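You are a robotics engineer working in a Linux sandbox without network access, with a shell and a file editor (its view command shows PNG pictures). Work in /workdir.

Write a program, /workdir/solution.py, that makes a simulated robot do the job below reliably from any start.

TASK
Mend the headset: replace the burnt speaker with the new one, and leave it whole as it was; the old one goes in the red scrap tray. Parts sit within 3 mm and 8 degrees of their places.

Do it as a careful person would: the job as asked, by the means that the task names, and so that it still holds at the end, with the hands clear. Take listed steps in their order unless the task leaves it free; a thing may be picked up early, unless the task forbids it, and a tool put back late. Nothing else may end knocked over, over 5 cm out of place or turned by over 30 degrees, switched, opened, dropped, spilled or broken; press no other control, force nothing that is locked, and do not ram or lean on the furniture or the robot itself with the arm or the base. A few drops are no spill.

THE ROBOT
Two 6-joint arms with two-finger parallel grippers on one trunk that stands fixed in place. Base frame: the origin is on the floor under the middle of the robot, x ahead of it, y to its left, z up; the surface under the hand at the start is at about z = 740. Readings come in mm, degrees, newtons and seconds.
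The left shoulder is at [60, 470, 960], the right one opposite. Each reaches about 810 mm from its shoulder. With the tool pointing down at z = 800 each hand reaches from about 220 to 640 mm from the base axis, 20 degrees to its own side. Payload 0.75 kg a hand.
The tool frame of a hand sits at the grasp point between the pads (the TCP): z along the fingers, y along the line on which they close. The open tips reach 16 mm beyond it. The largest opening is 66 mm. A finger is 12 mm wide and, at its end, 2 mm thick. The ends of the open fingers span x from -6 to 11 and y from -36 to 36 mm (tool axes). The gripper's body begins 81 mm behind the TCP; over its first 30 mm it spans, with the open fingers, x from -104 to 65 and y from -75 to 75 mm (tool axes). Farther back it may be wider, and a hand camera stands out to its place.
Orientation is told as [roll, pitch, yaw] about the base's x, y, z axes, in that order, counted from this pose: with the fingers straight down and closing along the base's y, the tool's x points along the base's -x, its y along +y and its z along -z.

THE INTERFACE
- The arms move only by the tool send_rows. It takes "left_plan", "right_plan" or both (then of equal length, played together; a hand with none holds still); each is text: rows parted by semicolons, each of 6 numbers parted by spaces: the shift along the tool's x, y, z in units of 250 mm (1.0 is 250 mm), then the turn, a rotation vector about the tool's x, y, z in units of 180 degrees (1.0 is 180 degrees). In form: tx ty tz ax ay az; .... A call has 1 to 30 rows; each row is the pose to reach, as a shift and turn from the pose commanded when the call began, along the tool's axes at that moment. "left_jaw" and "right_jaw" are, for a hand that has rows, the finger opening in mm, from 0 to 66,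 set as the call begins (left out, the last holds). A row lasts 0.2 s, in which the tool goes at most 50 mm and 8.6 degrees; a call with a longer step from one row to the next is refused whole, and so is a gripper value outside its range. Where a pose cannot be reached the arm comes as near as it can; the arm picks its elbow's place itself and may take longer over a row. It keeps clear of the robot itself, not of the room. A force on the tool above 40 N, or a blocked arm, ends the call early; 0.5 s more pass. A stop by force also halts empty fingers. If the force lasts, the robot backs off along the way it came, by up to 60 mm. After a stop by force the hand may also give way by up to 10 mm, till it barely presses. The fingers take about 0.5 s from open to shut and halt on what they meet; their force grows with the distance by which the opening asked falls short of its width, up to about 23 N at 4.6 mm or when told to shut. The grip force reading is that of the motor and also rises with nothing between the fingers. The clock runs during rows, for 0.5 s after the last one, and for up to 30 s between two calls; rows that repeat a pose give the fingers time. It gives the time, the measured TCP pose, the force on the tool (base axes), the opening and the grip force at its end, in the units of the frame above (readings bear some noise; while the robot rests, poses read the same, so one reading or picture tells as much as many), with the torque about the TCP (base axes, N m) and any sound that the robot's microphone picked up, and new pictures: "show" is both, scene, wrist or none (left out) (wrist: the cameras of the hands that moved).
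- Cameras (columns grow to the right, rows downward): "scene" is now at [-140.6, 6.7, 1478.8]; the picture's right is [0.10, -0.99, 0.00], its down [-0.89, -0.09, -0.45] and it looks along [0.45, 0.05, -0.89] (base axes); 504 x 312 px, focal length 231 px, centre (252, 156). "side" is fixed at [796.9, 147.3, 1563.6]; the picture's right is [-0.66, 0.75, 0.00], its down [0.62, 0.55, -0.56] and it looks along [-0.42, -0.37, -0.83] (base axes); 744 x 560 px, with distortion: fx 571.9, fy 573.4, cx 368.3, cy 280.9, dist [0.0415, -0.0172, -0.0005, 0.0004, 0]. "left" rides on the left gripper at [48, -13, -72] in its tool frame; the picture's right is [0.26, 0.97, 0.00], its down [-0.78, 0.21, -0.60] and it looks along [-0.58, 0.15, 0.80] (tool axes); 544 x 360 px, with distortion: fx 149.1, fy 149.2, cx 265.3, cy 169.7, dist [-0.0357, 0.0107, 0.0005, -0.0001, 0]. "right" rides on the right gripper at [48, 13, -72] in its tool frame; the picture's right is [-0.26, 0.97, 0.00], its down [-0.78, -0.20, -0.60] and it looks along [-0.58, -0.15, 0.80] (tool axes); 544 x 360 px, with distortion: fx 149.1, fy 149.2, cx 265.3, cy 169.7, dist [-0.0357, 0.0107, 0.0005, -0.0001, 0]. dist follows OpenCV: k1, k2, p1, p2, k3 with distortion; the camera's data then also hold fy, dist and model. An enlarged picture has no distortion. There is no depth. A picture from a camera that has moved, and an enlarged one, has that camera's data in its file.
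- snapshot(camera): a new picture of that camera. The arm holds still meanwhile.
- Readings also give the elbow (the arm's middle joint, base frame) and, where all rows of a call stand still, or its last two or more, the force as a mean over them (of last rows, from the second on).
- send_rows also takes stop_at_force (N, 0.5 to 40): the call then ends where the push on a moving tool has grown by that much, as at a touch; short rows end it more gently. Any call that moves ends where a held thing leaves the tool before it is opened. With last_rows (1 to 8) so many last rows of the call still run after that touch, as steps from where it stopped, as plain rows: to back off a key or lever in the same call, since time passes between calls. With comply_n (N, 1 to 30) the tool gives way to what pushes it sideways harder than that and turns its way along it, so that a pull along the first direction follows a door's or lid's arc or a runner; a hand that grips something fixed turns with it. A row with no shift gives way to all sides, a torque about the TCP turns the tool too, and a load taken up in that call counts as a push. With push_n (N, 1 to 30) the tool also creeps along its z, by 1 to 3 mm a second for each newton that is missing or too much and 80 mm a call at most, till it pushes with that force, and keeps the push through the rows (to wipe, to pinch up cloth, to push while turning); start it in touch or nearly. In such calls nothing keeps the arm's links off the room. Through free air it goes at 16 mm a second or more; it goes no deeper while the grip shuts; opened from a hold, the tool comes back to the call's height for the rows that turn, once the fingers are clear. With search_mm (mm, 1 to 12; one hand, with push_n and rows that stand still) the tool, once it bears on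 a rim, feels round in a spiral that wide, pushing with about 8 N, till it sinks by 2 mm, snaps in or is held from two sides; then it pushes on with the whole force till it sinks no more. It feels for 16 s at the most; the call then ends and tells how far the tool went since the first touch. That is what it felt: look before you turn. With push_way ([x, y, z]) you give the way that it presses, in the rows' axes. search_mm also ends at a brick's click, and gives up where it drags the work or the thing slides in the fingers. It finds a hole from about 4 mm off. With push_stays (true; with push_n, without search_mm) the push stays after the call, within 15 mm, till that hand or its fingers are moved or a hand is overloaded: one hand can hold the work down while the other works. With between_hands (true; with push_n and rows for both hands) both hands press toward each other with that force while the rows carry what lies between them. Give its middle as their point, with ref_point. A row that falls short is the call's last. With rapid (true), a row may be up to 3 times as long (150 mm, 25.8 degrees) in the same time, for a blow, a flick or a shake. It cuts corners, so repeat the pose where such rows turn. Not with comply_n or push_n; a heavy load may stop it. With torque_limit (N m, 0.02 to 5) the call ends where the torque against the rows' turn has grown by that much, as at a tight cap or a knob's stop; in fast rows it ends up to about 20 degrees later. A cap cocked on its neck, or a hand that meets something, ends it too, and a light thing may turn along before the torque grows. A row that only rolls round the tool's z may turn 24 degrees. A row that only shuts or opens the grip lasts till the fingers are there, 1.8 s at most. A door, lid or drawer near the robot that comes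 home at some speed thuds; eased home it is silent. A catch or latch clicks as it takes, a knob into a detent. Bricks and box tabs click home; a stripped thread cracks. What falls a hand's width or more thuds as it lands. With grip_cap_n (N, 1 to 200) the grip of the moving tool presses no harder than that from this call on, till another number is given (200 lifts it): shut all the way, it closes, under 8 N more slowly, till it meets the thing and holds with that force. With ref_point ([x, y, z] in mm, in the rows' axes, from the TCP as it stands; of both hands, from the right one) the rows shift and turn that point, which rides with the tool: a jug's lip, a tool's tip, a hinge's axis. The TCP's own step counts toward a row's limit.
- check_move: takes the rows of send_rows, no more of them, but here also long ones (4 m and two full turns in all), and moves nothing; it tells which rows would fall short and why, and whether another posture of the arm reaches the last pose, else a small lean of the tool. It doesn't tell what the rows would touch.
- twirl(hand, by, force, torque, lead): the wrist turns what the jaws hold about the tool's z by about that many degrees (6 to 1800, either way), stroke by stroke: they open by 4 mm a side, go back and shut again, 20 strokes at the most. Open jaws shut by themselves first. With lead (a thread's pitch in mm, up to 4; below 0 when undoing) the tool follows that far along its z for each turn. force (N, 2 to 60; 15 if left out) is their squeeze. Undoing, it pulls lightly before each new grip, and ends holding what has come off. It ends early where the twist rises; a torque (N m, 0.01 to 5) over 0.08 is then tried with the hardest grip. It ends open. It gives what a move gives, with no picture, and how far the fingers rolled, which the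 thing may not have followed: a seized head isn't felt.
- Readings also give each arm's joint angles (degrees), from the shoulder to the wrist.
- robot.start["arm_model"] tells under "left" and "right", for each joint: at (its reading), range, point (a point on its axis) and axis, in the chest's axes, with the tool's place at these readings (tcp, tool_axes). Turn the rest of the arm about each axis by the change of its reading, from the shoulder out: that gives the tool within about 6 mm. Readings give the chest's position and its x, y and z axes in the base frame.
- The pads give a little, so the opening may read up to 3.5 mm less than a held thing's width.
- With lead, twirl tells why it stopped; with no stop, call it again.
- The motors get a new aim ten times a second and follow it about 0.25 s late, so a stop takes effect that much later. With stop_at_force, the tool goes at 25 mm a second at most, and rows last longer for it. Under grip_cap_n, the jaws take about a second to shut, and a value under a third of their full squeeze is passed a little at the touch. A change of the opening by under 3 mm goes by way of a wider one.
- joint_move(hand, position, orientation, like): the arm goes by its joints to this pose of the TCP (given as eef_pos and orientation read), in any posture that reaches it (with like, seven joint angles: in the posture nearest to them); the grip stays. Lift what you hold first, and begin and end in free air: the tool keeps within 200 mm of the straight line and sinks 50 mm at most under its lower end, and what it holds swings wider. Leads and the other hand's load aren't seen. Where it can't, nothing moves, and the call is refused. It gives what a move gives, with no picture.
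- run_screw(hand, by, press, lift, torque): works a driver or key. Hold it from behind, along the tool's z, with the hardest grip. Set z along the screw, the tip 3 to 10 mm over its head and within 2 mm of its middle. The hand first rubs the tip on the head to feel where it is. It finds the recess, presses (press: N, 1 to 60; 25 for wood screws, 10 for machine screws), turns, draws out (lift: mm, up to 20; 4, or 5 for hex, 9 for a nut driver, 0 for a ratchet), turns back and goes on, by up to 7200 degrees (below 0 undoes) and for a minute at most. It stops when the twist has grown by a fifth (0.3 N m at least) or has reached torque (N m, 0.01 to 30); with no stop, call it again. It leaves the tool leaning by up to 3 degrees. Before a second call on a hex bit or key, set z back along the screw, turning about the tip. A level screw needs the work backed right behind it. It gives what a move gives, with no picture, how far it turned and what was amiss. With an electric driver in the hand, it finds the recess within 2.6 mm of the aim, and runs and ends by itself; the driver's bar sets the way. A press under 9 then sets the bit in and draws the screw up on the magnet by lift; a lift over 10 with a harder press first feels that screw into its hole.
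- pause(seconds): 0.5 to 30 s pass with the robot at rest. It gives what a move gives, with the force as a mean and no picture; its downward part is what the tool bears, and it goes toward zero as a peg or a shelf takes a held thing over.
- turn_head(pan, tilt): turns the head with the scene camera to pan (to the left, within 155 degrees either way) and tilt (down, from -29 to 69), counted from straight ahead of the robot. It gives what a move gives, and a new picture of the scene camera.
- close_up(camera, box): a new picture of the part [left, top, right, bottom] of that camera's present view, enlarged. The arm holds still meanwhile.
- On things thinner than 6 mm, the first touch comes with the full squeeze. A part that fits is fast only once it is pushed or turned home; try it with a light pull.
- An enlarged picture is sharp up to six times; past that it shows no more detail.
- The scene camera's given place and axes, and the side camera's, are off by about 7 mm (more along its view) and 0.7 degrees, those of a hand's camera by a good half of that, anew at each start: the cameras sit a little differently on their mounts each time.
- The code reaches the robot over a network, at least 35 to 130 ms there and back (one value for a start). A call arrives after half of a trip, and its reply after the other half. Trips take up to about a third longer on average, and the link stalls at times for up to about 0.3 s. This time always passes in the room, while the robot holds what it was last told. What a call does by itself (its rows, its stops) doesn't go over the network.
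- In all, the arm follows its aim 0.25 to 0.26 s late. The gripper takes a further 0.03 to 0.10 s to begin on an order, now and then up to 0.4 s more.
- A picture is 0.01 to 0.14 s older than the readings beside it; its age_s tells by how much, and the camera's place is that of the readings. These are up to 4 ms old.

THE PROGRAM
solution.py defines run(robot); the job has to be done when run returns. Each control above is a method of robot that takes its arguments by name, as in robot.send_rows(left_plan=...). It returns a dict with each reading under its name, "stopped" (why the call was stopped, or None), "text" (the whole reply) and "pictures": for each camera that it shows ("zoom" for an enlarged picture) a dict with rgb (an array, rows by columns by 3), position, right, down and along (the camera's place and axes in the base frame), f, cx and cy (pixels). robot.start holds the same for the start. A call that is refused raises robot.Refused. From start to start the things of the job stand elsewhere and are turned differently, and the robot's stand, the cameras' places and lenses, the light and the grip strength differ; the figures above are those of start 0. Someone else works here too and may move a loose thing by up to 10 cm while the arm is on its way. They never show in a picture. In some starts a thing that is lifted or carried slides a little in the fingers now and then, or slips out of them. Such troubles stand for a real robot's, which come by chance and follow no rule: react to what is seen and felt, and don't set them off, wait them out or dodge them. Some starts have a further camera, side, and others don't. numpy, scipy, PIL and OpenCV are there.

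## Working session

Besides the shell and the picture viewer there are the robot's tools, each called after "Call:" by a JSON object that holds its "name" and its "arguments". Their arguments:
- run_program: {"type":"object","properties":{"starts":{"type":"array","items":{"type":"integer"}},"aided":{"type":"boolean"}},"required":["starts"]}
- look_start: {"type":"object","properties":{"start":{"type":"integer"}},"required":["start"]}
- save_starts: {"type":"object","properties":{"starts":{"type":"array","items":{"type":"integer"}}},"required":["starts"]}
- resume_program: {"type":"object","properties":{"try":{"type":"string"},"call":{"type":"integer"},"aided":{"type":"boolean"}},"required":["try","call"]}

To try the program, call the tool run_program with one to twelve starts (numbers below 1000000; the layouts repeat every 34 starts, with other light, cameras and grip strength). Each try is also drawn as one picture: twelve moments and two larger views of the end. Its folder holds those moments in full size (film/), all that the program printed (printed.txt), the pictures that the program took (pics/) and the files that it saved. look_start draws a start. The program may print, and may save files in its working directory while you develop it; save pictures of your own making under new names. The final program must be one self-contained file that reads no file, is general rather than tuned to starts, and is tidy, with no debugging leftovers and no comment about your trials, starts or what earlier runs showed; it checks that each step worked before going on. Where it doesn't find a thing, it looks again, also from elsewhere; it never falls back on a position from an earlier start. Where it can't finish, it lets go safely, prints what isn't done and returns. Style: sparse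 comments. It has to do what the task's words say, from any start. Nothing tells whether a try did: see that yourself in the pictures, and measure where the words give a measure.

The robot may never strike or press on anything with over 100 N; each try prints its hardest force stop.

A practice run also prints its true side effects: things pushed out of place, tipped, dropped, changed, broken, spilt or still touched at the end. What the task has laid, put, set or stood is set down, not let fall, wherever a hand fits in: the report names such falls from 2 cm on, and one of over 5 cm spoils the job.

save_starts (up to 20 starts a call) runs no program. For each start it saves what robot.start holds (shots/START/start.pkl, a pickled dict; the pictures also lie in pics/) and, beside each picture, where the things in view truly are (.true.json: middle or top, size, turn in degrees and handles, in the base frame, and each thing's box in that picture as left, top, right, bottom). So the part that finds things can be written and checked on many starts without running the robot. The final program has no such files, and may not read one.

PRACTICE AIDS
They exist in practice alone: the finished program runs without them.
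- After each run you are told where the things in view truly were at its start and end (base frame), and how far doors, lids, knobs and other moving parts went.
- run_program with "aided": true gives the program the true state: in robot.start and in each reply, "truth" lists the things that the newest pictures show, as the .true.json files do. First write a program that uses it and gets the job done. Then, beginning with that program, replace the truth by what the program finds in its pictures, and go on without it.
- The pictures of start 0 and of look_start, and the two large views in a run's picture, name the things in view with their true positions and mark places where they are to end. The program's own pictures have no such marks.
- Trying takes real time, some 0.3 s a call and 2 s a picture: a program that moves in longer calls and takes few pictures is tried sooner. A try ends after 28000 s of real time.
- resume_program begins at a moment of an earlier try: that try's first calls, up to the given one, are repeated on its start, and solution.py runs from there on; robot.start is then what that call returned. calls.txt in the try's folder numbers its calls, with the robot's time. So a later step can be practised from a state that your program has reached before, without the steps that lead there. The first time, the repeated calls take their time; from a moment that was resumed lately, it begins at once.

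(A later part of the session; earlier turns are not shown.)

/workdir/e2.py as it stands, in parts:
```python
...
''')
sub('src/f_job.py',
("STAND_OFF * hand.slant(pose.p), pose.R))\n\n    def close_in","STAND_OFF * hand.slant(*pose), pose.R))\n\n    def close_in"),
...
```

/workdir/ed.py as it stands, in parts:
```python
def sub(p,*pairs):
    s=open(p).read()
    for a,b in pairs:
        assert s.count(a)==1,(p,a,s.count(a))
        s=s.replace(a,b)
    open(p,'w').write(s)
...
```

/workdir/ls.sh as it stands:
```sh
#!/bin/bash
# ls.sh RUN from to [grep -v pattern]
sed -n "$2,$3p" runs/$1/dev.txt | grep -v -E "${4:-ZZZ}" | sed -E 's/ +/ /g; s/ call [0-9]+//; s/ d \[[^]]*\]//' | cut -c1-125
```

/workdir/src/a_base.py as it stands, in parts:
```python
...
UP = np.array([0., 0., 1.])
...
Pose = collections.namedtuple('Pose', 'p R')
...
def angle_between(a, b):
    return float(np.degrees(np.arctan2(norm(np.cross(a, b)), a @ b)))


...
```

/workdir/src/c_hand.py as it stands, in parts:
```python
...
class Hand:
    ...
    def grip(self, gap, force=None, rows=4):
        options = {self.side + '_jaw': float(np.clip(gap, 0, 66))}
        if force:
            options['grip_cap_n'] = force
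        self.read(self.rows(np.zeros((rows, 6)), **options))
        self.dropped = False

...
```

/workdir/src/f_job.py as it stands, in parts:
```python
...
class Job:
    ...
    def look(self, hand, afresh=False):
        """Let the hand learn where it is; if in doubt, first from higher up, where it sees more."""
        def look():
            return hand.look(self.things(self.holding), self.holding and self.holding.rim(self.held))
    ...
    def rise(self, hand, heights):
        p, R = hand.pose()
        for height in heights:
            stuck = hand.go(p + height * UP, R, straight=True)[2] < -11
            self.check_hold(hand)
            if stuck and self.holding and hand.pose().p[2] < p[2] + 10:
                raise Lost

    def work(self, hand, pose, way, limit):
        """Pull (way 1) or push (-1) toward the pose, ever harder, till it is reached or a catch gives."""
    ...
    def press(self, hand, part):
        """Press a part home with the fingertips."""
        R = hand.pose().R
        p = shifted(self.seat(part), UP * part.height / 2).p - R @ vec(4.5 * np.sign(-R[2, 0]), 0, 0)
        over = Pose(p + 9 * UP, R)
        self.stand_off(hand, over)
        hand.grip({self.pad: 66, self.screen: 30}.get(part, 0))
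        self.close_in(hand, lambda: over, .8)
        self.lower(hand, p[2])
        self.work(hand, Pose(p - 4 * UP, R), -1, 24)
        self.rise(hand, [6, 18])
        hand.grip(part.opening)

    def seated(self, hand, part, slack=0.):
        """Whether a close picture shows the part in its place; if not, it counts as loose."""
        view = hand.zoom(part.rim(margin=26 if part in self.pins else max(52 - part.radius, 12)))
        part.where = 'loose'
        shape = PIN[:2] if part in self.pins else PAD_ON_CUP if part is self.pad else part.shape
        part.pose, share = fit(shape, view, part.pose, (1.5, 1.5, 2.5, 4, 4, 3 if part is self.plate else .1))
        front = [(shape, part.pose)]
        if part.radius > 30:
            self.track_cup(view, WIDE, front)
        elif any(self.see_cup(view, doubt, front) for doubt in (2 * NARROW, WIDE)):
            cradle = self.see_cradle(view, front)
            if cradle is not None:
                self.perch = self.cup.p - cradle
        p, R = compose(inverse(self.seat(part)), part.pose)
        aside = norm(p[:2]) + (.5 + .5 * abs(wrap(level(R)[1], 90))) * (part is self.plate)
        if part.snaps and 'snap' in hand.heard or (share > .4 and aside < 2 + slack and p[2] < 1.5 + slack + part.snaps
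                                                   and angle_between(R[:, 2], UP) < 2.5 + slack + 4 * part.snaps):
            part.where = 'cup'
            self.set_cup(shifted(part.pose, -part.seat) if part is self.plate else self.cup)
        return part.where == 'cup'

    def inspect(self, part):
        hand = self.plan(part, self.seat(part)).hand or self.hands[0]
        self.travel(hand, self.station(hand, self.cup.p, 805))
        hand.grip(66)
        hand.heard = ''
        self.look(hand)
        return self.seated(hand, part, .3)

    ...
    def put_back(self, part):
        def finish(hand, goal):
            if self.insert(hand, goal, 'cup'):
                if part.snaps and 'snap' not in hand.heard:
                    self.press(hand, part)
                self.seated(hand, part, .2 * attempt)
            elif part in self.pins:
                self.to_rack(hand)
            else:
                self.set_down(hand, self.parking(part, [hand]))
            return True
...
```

```bash
cd /workdir && cp -r src bak/src_055run && cat ed.py | head -20 && python3 - <<'E'
from ed import sub
sub('src/f_job.py',
("""        self.work(hand, Pose(p - 4 * UP, R), -1, 24)
        self.rise(hand, [6, 18])
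        hand.grip(part.opening)

    def seated(self, hand, part, slack=0.):
        \"\"\"Whether a close picture shows the part in its place; if not, it counts as loose.\"\"\"
""","""        self.work(hand, Pose(p - 4 * UP, R), -1, 24 if part in self.pins else 16)
        self.rise(hand, [6, 18])
        hand.grip(part.opening)

    def secure(self, hand, part):
        \"\"\"Press a part till its catch takes; tells whether that was the last thing heard.\"\"\"
        def fast():
            return sounds.rfind('snap') > sounds.rfind('pop')
        sounds = hand.heard
        # The pad's catch may let go as the hand eases off, so the pad is pressed till it stays silent.
        for _ in range(4):
            if fast() and part is not self.pad:
                break
            self.press(hand, part)
            sounds += hand.heard
            if not hand.heard:
                break
        return fast()

    def seated(self, hand, part, slack, fast=False):
        \"\"\"Whether the part is fast, or a close picture shows it in its place; if not, it counts as loose.\"\"\"
"""),
("""        if part.snaps and 'snap' in hand.heard or (share > .4 and aside < 2 + slack and p[2] < 1.5 + slack + part.snaps
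                                                   and angle_between(R[:, 2], UP) < 2.5 + slack + 4 * part.snaps):
""","""        fits = (share > .4 and aside < 2 + slack and p[2] < 1.5 + slack + part.snaps
                and angle_between(R[:, 2], UP) < 2.5 + slack + 4 * part.snaps)
        # Pad and screen look the same whether they are fast or not.
        if fast or fits and (part not in (self.pad, self.screen) or slack > .5):
"""),
("""        hand.grip(66)
        hand.heard = ''
        self.look(hand)
""","""        hand.grip(66)
        self.look(hand)
"""),
("""                if part.snaps and 'snap' not in hand.heard:
                    self.press(hand, part)
                self.seated(hand, part, .2 * attempt)
""","""                self.seated(hand, part, .2 * attempt, part.snaps and self.secure(hand, part))
"""))
E
cat src/a_base.py src/b_board.py
```

```text
def sub(p,*pairs):
    s=open(p).read()
    for a,b in pairs:
        assert s.count(a)==1,(p,a,s.count(a))
        s=s.replace(a,b)
    open(p,'w').write(s)
def between(p,a,b,new):
    s=open(p).read(); i=s.index(a); j=s.index(b,i) if b else len(s)
    open(p,'w').write(s[:i]+new+s[j:])
"""Mend a headset: open the dead cup, swap its speaker and build the cup up again.

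All places are in the board's frame (mm): the origin lies under the middle of the dead cup, x points to the
headband and z is the height over the floor. The hand cameras tell where the fingers truly are in that frame.
"""
import collections
import contextlib
import copy
import itertools
import time

import cv2
import numpy as np
from scipy.ndimage import gaussian_filter1d
from scipy.spatial.transform import Rotation

UP = np.array([0., 0., 1.])
DOWN = np.diag([-1., 1., -1.])
BOARD_Z = 751.
TABLE_Z = 740.
BOARD_RGB = np.array([90., 129., 150.])
Pose = collections.namedtuple('Pose', 'p R')
HERE = Pose(np.zeros(3), np.eye(3))


class Trouble(Exception):
    pass


# ---------------------------------------------------------------- geometry

def vec(*v):
    return np.array(v, float)


def norm(v):
    return float(np.linalg.norm(v))


def unit(v):
    return v / (np.linalg.norm(v, axis=-1, keepdims=True) + 1e-12)


def rot(degrees):
    return cv2.Rodrigues(np.radians(np.asarray(degrees, float)))[0]


def rotvec(R):
    return Rotation.from_matrix(R).as_rotvec(degrees=True)


def heading(angle):
    return vec(np.cos(np.radians(angle)), np.sin(np.radians(angle)), 0)


def bearing(v):
    return float(np.degrees(np.arctan2(v[1], v[0])))


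def wrap(angle, period=360.):
    return (angle + period / 2) % period - period / 2


def angle_between(a, b):
    return float(np.degrees(np.arctan2(norm(np.cross(a, b)), a @ b)))


def swing(a, b):
    """The least rotation that takes direction a to direction b."""
    return rot(unit(np.cross(a, b)) * angle_between(a, b))


def level(R):
    """The tilt that this orientation has, and the yaw that is left."""
    tilt = swing(UP, R[:, 2])
    return tilt, bearing((tilt.T @ R)[:, 0])


def compose(a, b):
    return Pose(a.p + a.R @ b.p, a.R @ b.R)


def inverse(a):
    return Pose(-a.R.T @ a.p, a.R.T)


def shifted(pose, step):
    return Pose(pose.p + pose.R @ step, pose.R)


def tool(yaw, lean=0.):
    """Fingers down, the camera looking toward yaw, the tips leaning that way by lean."""
    return rot([0, 0, yaw]) @ rot([0, -lean, 0]) @ DOWN


def orthonormal(M):
    u, _, v = np.linalg.svd(np.asarray(M, float))
    return u @ v


def jacobian(fun, x, step=1e-3):
    r = fun(x)
    return r, np.stack([(fun(x + d) - r) / step for d in np.eye(len(x)) * step], -1)


def robust_fit(fun, x, mean, info, scale, sigma=1., rounds=5):
    """Gauss-Newton with Cauchy weights and a Gaussian prior; gives the estimate and its information."""
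    for _ in range(rounds):
        r, J = jacobian(fun, x)
        w = 1 / (1 + (r / scale) ** 2) / sigma ** 2
        H = J.T * w @ J + info
        x = x - np.linalg.solve(H, J.T * w @ r + info @ (x - mean))
    return x, H


# ---------------------------------------------------------------- pictures

class View:
    """A picture with its camera; p and R place the camera in whatever frame is in use."""

    def __init__(self, pic, gain=None):
        rgb = np.asarray(pic['rgb'])[..., :3].astype(np.float32)
        if gain is None:
            board = rgb[is_board(rgb)]
            gain = BOARD_RGB / np.median(board, 0) if len(board) > 2000 else np.ones(3)
        self.gain, self.rgb = gain, rgb * np.float32(gain)
        self.size = vec(self.rgb.shape[1], self.rgb.shape[0])
        self.f = vec(pic['f'], pic.get('fy', pic['f']))
        self.c = vec(pic['cx'], pic['cy'])
        self.dist = np.array(pic.get('dist', np.zeros(5)), float)
        self.p = np.array(pic['position'], float)
        self.R = orthonormal(np.transpose([pic['right'], pic['down'], pic['along']]))
        self.free = np.ones(self.rgb.shape[:2], np.float32)
        self.blurred = {}

    def tones(self, blur):
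        if blur not in self.blurred:
            self.blurred[blur] = np.log((cv2.GaussianBlur(self.rgb, (0, 0), blur) if blur else self.rgb) + 20)
        return self.blurred[blur]

    def scale(self, P):
        """Pixels per millimetre there."""
        return self.f[0] / max((P - self.p) @ self.R[:, 2], 30)

    def at(self, p, R):
        other = copy.copy(self)
        other.p, other.R = p, R
        return other

    def within(self, pose):
        return self.at(pose.R.T @ (self.p - pose.p), pose.R.T @ self.R)

    def pixel(self, c):
        depth = np.maximum(c[..., 2], np.hypot(c[..., 0], c[..., 1]) / 3 + 1e-6)
        x, y = c[..., 0] / depth, c[..., 1] / depth
        k1, k2, p1, p2, k3 = self.dist
        r = x * x + y * y
        g = 1 + r * (k1 + r * (k2 + r * k3))
        u = x * g + 2 * p1 * x * y + p2 * (r + 2 * x * x)
        v = y * g + p1 * (r + 2 * y * y) + 2 * p2 * x * y
        return np.stack([u, v], -1) * self.f + self.c

    def project(self, P):
        return self.pixel((P - self.p) @ self.R)

    def rays(self, uv):
        K = np.array([[self.f[0], 0, self.c[0]], [0, self.f[1], self.c[1]], [0, 0, 1]])
        xy = cv2.undistortPoints(np.array(uv, float).reshape(-1, 1, 2), K, self.dist).reshape(-1, 2)
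        return unit(np.c_[xy, np.ones(len(xy))] @ self.R.T)

    def on_plane(self, uv, z):
        d = self.rays(uv)
        return self.p + d * ((z - self.p[2]) / d[:, 2])[:, None]

    def shows(self, uv):
        return (sample(self.free, uv) > .99) & (uv > 3).all(-1) & (uv < self.size - 4).all(-1)

    def box(self, P):
        """The part of the picture to enlarge for these points."""
        uv = self.project(P)
        half = np.clip(((np.ptp(uv, axis=0) / 2 + 3) / self.size).max(), 1 / 12, .5) * self.size
        middle = np.clip((uv.min(0) + uv.max(0)) / 2, half, self.size - half)
        return [int(round(v)) for v in np.r_[middle - half, middle + half]]

    def cover(self, points, margin=2):
        """Mark the outline of these points as hidden."""
        hull = cv2.convexHull(self.project(points).round().astype(np.int32))
        cv2.fillConvexPoly(self.free, hull, 0)
        cv2.polylines(self.free, [hull], True, 0, 2 * margin + 1)

    def normals(self, edges):
        uv = self.project(edges[:, 0])
        along = self.project(edges[:, 0] + .1 * edges[:, 1]) - uv
        out = self.project(edges[:, 0] + .1 * edges[:, 2]) - uv
        n = unit(np.c_[along[:, 1], -along[:, 0]])
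        return uv, n * np.where((n * out).sum(1) < 0, -1, 1)[:, None]


def sample(image, uv):
    xy = np.asarray(uv, np.float32).reshape(-1, 2)
    grid = np.resize(xy, (len(xy) // 1024 + 1, min(len(xy) + 1, 1024), 2))
    out = cv2.remap(image, grid, None, cv2.INTER_LINEAR, borderMode=cv2.BORDER_REPLICATE)
    return out.reshape((-1,) + image.shape[2:])[:len(xy)].reshape(np.shape(uv)[:-1] + image.shape[2:])


def contrast(drop, tints):
    """A drop in colour along each edge's tint; without a tint any change counts."""
    return np.where(tints.any(-1), (drop * tints).sum(-1), np.sqrt((drop * drop).mean(-1)))


def find_steps(image, uv, n, span, blur=1., tints=None):
    """Where the image drops most along each normal, and by how much."""
    t = np.arange(-span - 3 * blur, span + 3 * blur + .01, .5)
    across = np.c_[-n[:, 1], n[:, 0]]
    line = uv[:, None] + n[:, None] * t[None, :, None]
    profile = sum(sample(image, line + k * across[:, None]) for k in (-1, 0, 1)) / 3
    drop = -gaussian_filter1d(profile, 2 * blur, axis=1, order=1, mode='nearest') * 5 * blur
    if tints is not None:
        drop = contrast(drop, tints[:, None])
    peak = np.zeros_like(drop)
    peak[:, 1:-1] = drop[:, 1:-1] * ((drop[:, 1:-1] >= drop[:, :-2]) & (drop[:, 1:-1] > drop[:, 2:]))
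    peak = peak.clip(0) * (abs(t) <= span)
    k = (peak * np.exp(-.5 * (t / span) ** 2)).argmax(1).clip(1, len(t) - 2)
    i = np.arange(len(k))
    a, b, c = drop[i, k - 1], drop[i, k], drop[i, k + 1]
    shift = t[k] + (.25 * (a - c) / np.minimum(a - 2 * b + c, -1e-6)).clip(-.5, .5)
    return uv + n * shift[:, None], peak[i, k]


# Edges are arrays [point, direction along, direction out of the side where the image is higher].

def segment(a, b, out, count):
    a, b = vec(*a), vec(*b)
    t = (np.arange(count)[:, None] + .5) / count
    return np.stack(np.broadcast_arrays(a + (b - a) * t, unit(b - a), vec(*out)), 1)


def rectangle(middle, size, yaw, counts, sign=1):
    R, parts = rot([0, 0, yaw]), []
    for k, count in enumerate(counts):
        out, along = R[:, k], R[:, 1 - k] * (size[1 - k] / 2 - 2)
        for s in (-1, 1):
            mid = vec(*middle) + s * out * size[k] / 2
            parts.append(segment(mid - along, mid + along, sign * s * out, count))
    return np.concatenate(parts)


def circle(middle, radius, count, sign=1):
    a = np.arange(count) * 2 * np.pi / count
    u = np.c_[np.cos(a), np.sin(a), 0 * a]
    return np.stack([u * radius + middle, np.cross(UP, u), sign * u], 1)


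def blueness(rgb):
    return rgb[..., 2] - rgb[..., 0]


def is_board(rgb):
    return (blueness(rgb) > .22 * rgb[..., 2]) & (rgb[..., 2] > 40) & (rgb[..., 1] > rgb[..., 0])


# ---------------------------------------------------------------- the board

BOARD_MIDDLE = vec(29, -18, BOARD_Z)
BOARD_SIZE = vec(290, 600)
LABEL = vec(-65.94, -1.29, BOARD_Z + .2)
RACK = vec(134.4, 116.3, 763.3)
OTHER_CUP = vec(0, -138, 0)
FLAT_EDGES = np.concatenate([rectangle(BOARD_MIDDLE, BOARD_SIZE, 0, (100, 50)),
                             rectangle(LABEL, (17.5, 63), 1.92, (20, 6), -1)])
# Things that stand in the way are upright cylinders: x, y, radius and top.
HEADSET = np.array([(0, 0, 50, 760), (0, -138, 50, 795), (48, 0, 12, 772), (48, -138, 12, 772)]
                   + [(x, -69 + s * y, 16, 793) for s in (-1, 1)
                      for x, y in ((76, 69), (96, 68), (116, 62), (134, 52), (149, 38), (159, 21), (163, 0))], float)
RACK_BLOCKS = np.array([(RACK[0], RACK[1] + y, 13, RACK[2]) for y in range(-60, 61, 10)])


def hidden(P, eye, blocks):
    """Which of these points the cylinders hide from the eye."""
    P = P[:, None]
    sight = (eye - P)[..., :2] * ((blocks[:, 3] - P[..., 2]) / (eye[2] - P[..., 2])).clip(0)[..., None]
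    away = blocks[:, :2] - P[..., :2]
    t = ((away * sight).sum(-1) / ((sight * sight).sum(-1) + 1e-6)).clip(0, 1)
    return (np.linalg.norm(away - sight * t[..., None], axis=-1) < blocks[:, 2] + 2).any(1)


def on_board(P):
    return (abs(P[..., :2] - BOARD_MIDDLE[:2]) < BOARD_SIZE / 2).all(-1)


def board_edges(view, blocks):
    """The edges that have a strip of board in sight beside them: its own, the label's and the rack's."""
    rack = rectangle(RACK, (22.6, 143.6), 0, (24, 4), -1)
    facing = ((view.p - rack[:, 0]) * rack[:, 2]).sum(1) < 0
    rack[facing, 0] += -.5 * rack[facing, 2] + UP * (BOARD_Z - RACK[2])
    edges = np.r_[FLAT_EDGES, rack]
    ok = view.shows(view.project(edges[:, 0])) & ~hidden(edges[:, 0], view.p, blocks)
    ok[:len(FLAT_EDGES)] &= ~hidden(FLAT_EDGES[:, 0], view.p, RACK_BLOCKS)
    if not ok.any():
        return edges[ok]
    uv, n = view.normals(edges[ok])
    beside = view.on_plane(uv - 4 * n, BOARD_Z)
    return edges[ok][on_board(beside) & ~hidden(beside, view.p, np.r_[blocks, RACK_BLOCKS - (0, 0, 4, 0)])]


def match_board(view, blocks, span):
    """Pair the board's edges with the picture: their points, where they were seen, and the weighted normals."""
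    edges = board_edges(view, blocks)
    uv, n = view.normals(edges)
    seen, drop = find_steps(blueness(view.rgb), uv, n, span)
    inside, outside = sample(view.rgb, seen - 3 * n), sample(view.rgb, seen + 3 * n)
    ok = (drop > 12) & view.shows(seen) & is_board(inside) & (blueness(outside) < .5 * blueness(inside))
    # The shadow at the foot of the rack blurs that edge.
    n[(abs(edges[:, 0] - RACK + 12 * UP) < (13, 74, 2)).all(1)] *= .35
    return edges[ok, 0], seen[ok], n[ok]


def fit_board(place, blocks, x, mean, info, spans):
    """Fit x so that the view place(x) shows the board; gives x, its information and how many edges agree."""
    for span in spans:
        P, seen, n = match_board(place(x), blocks, span)
        if len(P) < 12:
            return mean, info, 0

        def miss(y):
            return ((place(y).project(P) - seen) * n).sum(1)
        x, H = robust_fit(miss, x, mean, info, span / 5, max(.8, span / 3), 4)
    return x, H, int((abs(miss(x)) < .6).sum())


def search_board(place, blocks, mean, cov):
    """Like fit_board, from a poor guess."""
    view = place(mean)
    image = cv2.GaussianBlur(is_board(view.rgb).astype(np.float32), (0, 0), 3)
    edges = board_edges(view, blocks)[::2]
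    if len(edges) < 6:
        return mean, np.linalg.inv(cov), 0
    uv, n = view.normals(edges)
    _, J = jacobian(lambda y: place(y).project(edges[:, 0]), mean)
    steps = np.random.default_rng(0).multivariate_normal(0 * mean, cov, 2500)
    steps[0] = 0
    uv = uv + np.einsum('pij,tj->tpi', J, steps)
    score = ((sample(image, uv - 5 * n) - sample(image, uv + 5 * n)) * view.shows(uv)).sum(1)
    fits = [fit_board(place, blocks, mean + steps[k], mean, np.linalg.inv(cov), (14, 9, 5, 3, 2))
            for k in np.argsort(-score)[:5]]
    return max(fits, key=lambda fit: fit[2])


def overhead(view, middle, half, z, scale=1.):
    """The plane at height z as seen from above, where it is seen, and the place of each of its pixels."""
    xs, ys = (np.arange(-h, h, 1 / scale) + m for h, m in zip(half, middle))
    P = np.stack(np.broadcast_arrays(xs[:, None], ys[None], z), -1)
    uv = view.project(P)
    return sample(view.rgb, uv), view.shows(uv), P


def find_board(view):
    """The board's frame in the robot's, and the head's view in the board's frame; or None."""
    rgb, seen, P = overhead(view, (450, 0), (450, 700), BOARD_Z, .5)
    blue = cv2.morphologyEx((is_board(rgb) & seen).astype(np.uint8), cv2.MORPH_OPEN, np.ones((3, 3)))
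    for bridge in (1, 9, 17, 29):
        joined = cv2.morphologyEx(blue, cv2.MORPH_CLOSE, np.ones((bridge, bridge)))
        _, labels, stats, _ = cv2.connectedComponentsWithStats(joined)
        if len(stats) < 2:
            return None
        inside = labels == 1 + stats[1:, cv2.CC_STAT_AREA].argmax()
        middle, size, yaw = cv2.minAreaRect(P[inside][:, :2].astype(np.float32))
        if abs(np.sort(size) - BOARD_SIZE).max() > 60:
            continue
        fits = []
        for turn in (0, 180):
            R0 = rot([0, 0, yaw + turn + 90 * (size[0] > size[1])])
            p0 = vec(*middle, BOARD_Z) - R0 @ BOARD_MIDDLE

            def place(x):
                R = rot([0, 0, x[2]]) @ R0
                return view.at(R.T @ (view.p + x[3:6] - p0 - vec(x[0], x[1], 0)), R.T @ rot(x[6:]) @ view.R)
            doubt = vec(15, 15, 2, 5, 5, 5, .5, .5, .5)
            x, _, agree = search_board(place, HEADSET, np.zeros(9), np.diag(doubt ** 2))
            fits.append((agree, p0 + vec(x[0], x[1], 0), rot([0, 0, x[2]]) @ R0, place(x)))
        agree, origin, axes, placed = max(fits, key=lambda fit: fit[0])
        if agree > 120:
            return Pose(origin, axes), placed
    return None
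```

```bash
cd /workdir && ./ls.sh 055_start254 1790 1832 "zoom|fit " | cut -c1-110 | tail -32
```

```text
1051.7 grip 0 -> 0.0
1051.7 CLOSE_IN
1052.5 l go [26.5 20.8 807.7] miss [0.6 0.0 1.4] 
1053.4 l glide [-2.1 -0.6 -7.4] miss [-1.6 1.6 -4.9] at [23.4 21.8 796.8] 
1054.3 l glide [0.4 -2.1 -0.1] miss [-1.8 1.9 -3.8] at [22.0 21.6 792.9] 
1055.2 l go [28.7 21.7 816.7] miss [0.2 0.8 -2.1] 
1056.2 l go [26.5 20.8 807.7] miss [-0.2 0.9 -2.0] 
1057.0 l glide [-1.3 -1.5 -4.0] miss [-1.2 0.5 -1.4] at [23.8 20.7 800.3] 
1057.9 l glide [-0.1 -1.0 -3.6] miss [-1.1 0.6 -0.5] at [22.7 20.3 796.3] 
1058.8 l go [28.7 21.7 816.7] miss [0.5 0.2 -1.7] 
1059.7 l go [26.5 20.8 807.7] miss [-0.5 0.1 -0.3] 
1060.7 l glide [-1.0 -0.7 -5.7] miss [0.2 0.7 -0.2] at [25.2 20.9 801.6] 
1061.5 l glide [-1.5 -1.2 -4.8] miss [-0.8 -0.5 -0.8] at [23.0 19.2 795.9] 
1062.4 l glide [0.0 -0.0 -2.7] miss [0.2 -0.2 0.5] at [23.2 19.0 793.7] 
1063.3 l glide [0.0 -0.0 -3.0] miss [-0.0 0.0 -0.1] at [23.1 19.0 790.6] 
1064.2 l glide [0.0 -0.0 -2.9] miss [-0.0 -0.3 0.3] at [23.1 18.7 788.0] 
1064.2 lowered, short 0.3
1064.2 work -1 24
1065.0 l go [23.8 19.7 786.2] miss [-0.7 -0.1 -0.9] f1.0 F[-2 2 3]
1065.9 l go [23.8 19.7 783.5] miss [-0.3 -0.2 0.1] f0.1 F[0 -0 2]
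1066.8 l go [23.8 19.7 783.6] miss [-0.2 -0.2 0.1] f0.0 
1066.8 work -> True
1068.5 l go [23.6 19.5 789.7] miss [0.1 -0.1 -2.0] 
1069.4 l go [23.6 19.5 801.7] miss [0.1 -0.1 -1.0] 
1071.1 grip 18 -> 18.0
1071.1 plan left cost 2.0 yaw -50 lean 15 off [-1.0 1.0 3.7] goal [-20.0 25.1 776.7]
1072.9 l go [7.4 23.4 809.9] miss [-0.9 0.0 -0.2] 
1074.3 l go [-14.8 26.5 809.9] miss [-1.1 -0.1 1.3] 
1074.3 look #215 0.99 jump [0.4 2.1 -1.5]
1074.3 measure True [-22.0 25.9 774.1] t[1.0 -0.0] y-1.4 TRUE [-21 26 772] t0 y-94.0
1074.3 PRESS ['pin']
1076.0 l go [-12.9 22.2 813.4] miss [-0.5 -0.1 0.5] 
```

```bash
cd /workdir && ./ls.sh 055_start254 1733 1797 " go |glide|zoom" | cut -c1-120; grep -n -E "SEATED|measure" runs/055_start254/dev.txt | sed -n '/^15[0-9][0-9]/,/^172/p' | sed -E 's/ +/ /g' | cut -c1-170
```

```text
1006.2 === CARRY dust screen
1006.2 PICK ['dust screen']
1006.2 plan left cost 2.0 yaw -70 lean 11 off [0.0 0.0 -1.1] goal [39.0 102.0 754.5]
1010.2 grip 66 -> 65.8
1010.2 look #208 0.96 jump [-1.1 -1.7 1.0]
1010.2 fit PLATE [1.5 1.9 779.9] t[2.1 0.2] y-2.4 q0.96
1010.2 fit SCREEN [1.3 2.0 783.6] t[2.1 0.3] y-2.4 q0.96
1010.2 measure True [1.3 2.0 783.6] t[2.1 0.2] y-2.4 TRUE [2 2 782] t2 y-91.0
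1010.2 CLOSE_IN
1020.6 lowered, short -0.5
1023.0 grip 0 -> 53.8
1023.0 work 1 11
1026.5 !! heard: pop
1027.5 work -> True
1029.2 SET_DOWN
1033.1 look #210 0.98 jump [0.7 -0.1 -0.0]
1033.1 fit SCREEN [37.7 101.2 772.7] t[-0.0 0.3] y-2.3 q1.00
1033.1 held [-0.6 0.0 -1.7] up 12 [37.7 101.2 772.7] t[-0.0 0.3] y-2.3 TRUE [38 101 772] t0 y-91.0
1039.1 lowered, short 7.4
1041.6 grip 63 -> 62.7
1043.4 match SCREEN [37.0 102.6 755.9] t[0.3 0.2] y-2.4 q1.00
1043.4 measure True [37.0 102.6 755.9] t[0.3 0.2] y-2.4 TRUE [37 103 755] t0 y-91.0
1043.4 plan left cost 9.3 yaw -120 lean 18 off [0.8 1.2 3.7] goal [25.4 24.1 777.2]
1046.9 look #213 0.97 jump [-1.6 -1.3 0.7]
1046.9 fit PLATE [2.2 1.3 779.5] t[1.9 -0.2] y-1.8 q0.97
1046.9 fit PIN[1:2] [25.9 24.1 777.0] t[1.7 0.1] y-1.8 q1.00
1046.9 measure True [25.9 24.1 777.0] t[1.9 -0.2] y-1.8 TRUE [26 25 775] t2 y-106.0
1046.9 PRESS ['pin']
1542: 881.3 SEATED True [0.2 0.8 781.0] t[1.2 -0.3] y-2.4 TRUE [1 1 779] t1 y-91.0 cup [0.2 1.0 771.0] t[1.2 -0.3] y-2.4 perch [1.8 1.1 13.0]
1553: 887.5 measure True [-63.8 103.0 765.8] t[0.4 -0.3] y0.0 TRUE [-62 103 764] t0 y-92.0
1618: 927.3 SEATED True [0.3 0.1 784.0] t[1.2 -0.3] y-2.4 TRUE [1 1 782] t0 y-98.0 cup [0.3 0.3 771.0] t[1.2 -0.3] y-2.4 perch [1.8 1.1 13.0]
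1675: 969.0 SEATED True [0.4 -0.4 784.6] t[1.2 -0.3] y-2.4 TRUE [1 1 782] t1 y-98.0 cup [0.5 -0.1 771.6] t[1.2 -0.3] y-2.4 perch [1.8 1.1 13.0]
1684: 971.5 measure True [0.5 0.5 783.3] t[1.2 -0.3] y-2.4 TRUE [1 1 782] t1 y-98.0
1732:1006.2 measure True [-59.0 99.5 765.5] t[0.4 0.2] y-2.4 TRUE [-58 99 764] t0 y-99.0
1742:1010.2 measure True [1.3 2.0 783.6] t[2.1 0.2] y-2.4 TRUE [2 2 782] t2 y-91.0
1787:1043.4 measure True [37.0 102.6 755.9] t[0.3 0.2] y-2.4 TRUE [37 103 755] t0 y-91.0
1795:1046.9 measure True [25.9 24.1 777.0] t[1.9 -0.2] y-1.8 TRUE [26 25 775] t2 y-106.0
1830:1074.3 measure True [-22.0 25.9 774.1] t[1.0 -0.0] y-1.4 TRUE [-21 26 772] t0 y-94.0
1873:1108.6 measure True [-24.6 -23.1 774.9] t[0.0 -0.7] y-1.5 TRUE [-22 -21 772] t0 y-10.0
1920:1148.6 measure True [23.3 -24.0 773.0] t[0.8 -0.8] y-1.1 TRUE [24 -23 772] t1 y-80.0
1961:1179.5 measure True [36.9 102.5 756.2] t[0.3 0.2] y-2.4 TRUE [37 103 755] t0 y-91.0
2012:1210.2 SEATED True [0.3 0.8 780.7] t[1.0 -0.6] y-1.8 TRUE [1 1 778] t1 y-88.0 cup [0.4 1.0 770.7] t[1.0 -0.6] y-1.8 perch [1.9 1.3 12.9]
2022:1215.5 measure True [-58.7 99.2 765.7] t[0.2 -0.0] y-2.4 TRUE [-58 99 764] t0 y-99.0
2074:1250.5 SEATED True [0.2 0.5 783.7] t[1.0 -0.6] y-1.8 TRUE [1 1 782] t1 y-101.0 cup [0.3 0.7 770.7] t[1.0 -0.6] y-1.8 perch [1.9 1.3 12.9]
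```

```bash
cd /workdir && cat src/*.py > solution.py && python3 -c "import solution" && awk 'length>122' solution.py | wc -l && grep -n "def secure" -A16 solution.py && grep -n "seated(" solution.py; cp solution.py bak/solution_056.py
```

```text
2
1665:    def secure(self, hand, part):
1666-        """Press a part till its catch takes; tells whether that was the last thing heard."""
1667-        def fast():
1668-            return sounds.rfind('snap') > sounds.rfind('pop')
1669-        sounds = hand.heard
1670-        # The pad's catch may let go as the hand eases off, so the pad is pressed till it stays silent.
1671-        for _ in range(4):
1672-            if fast() and part is not self.pad:
1673-                break
1674-            self.press(hand, part)
1675-            sounds += hand.heard
1676-            if not hand.heard:
1677-                break
1678-        return fast()
1679-
1680-    def seated(self, hand, part, slack, fast=False):
1681-        """Whether the part is fast, or a close picture shows it in its place; if not, it counts as loose."""
1680:    def seated(self, hand, part, slack, fast=False):
1708:        return self.seated(hand, part, .3)
1888:                self.seated(hand, part, .2 * attempt, part.snaps and self.secure(hand, part))
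```

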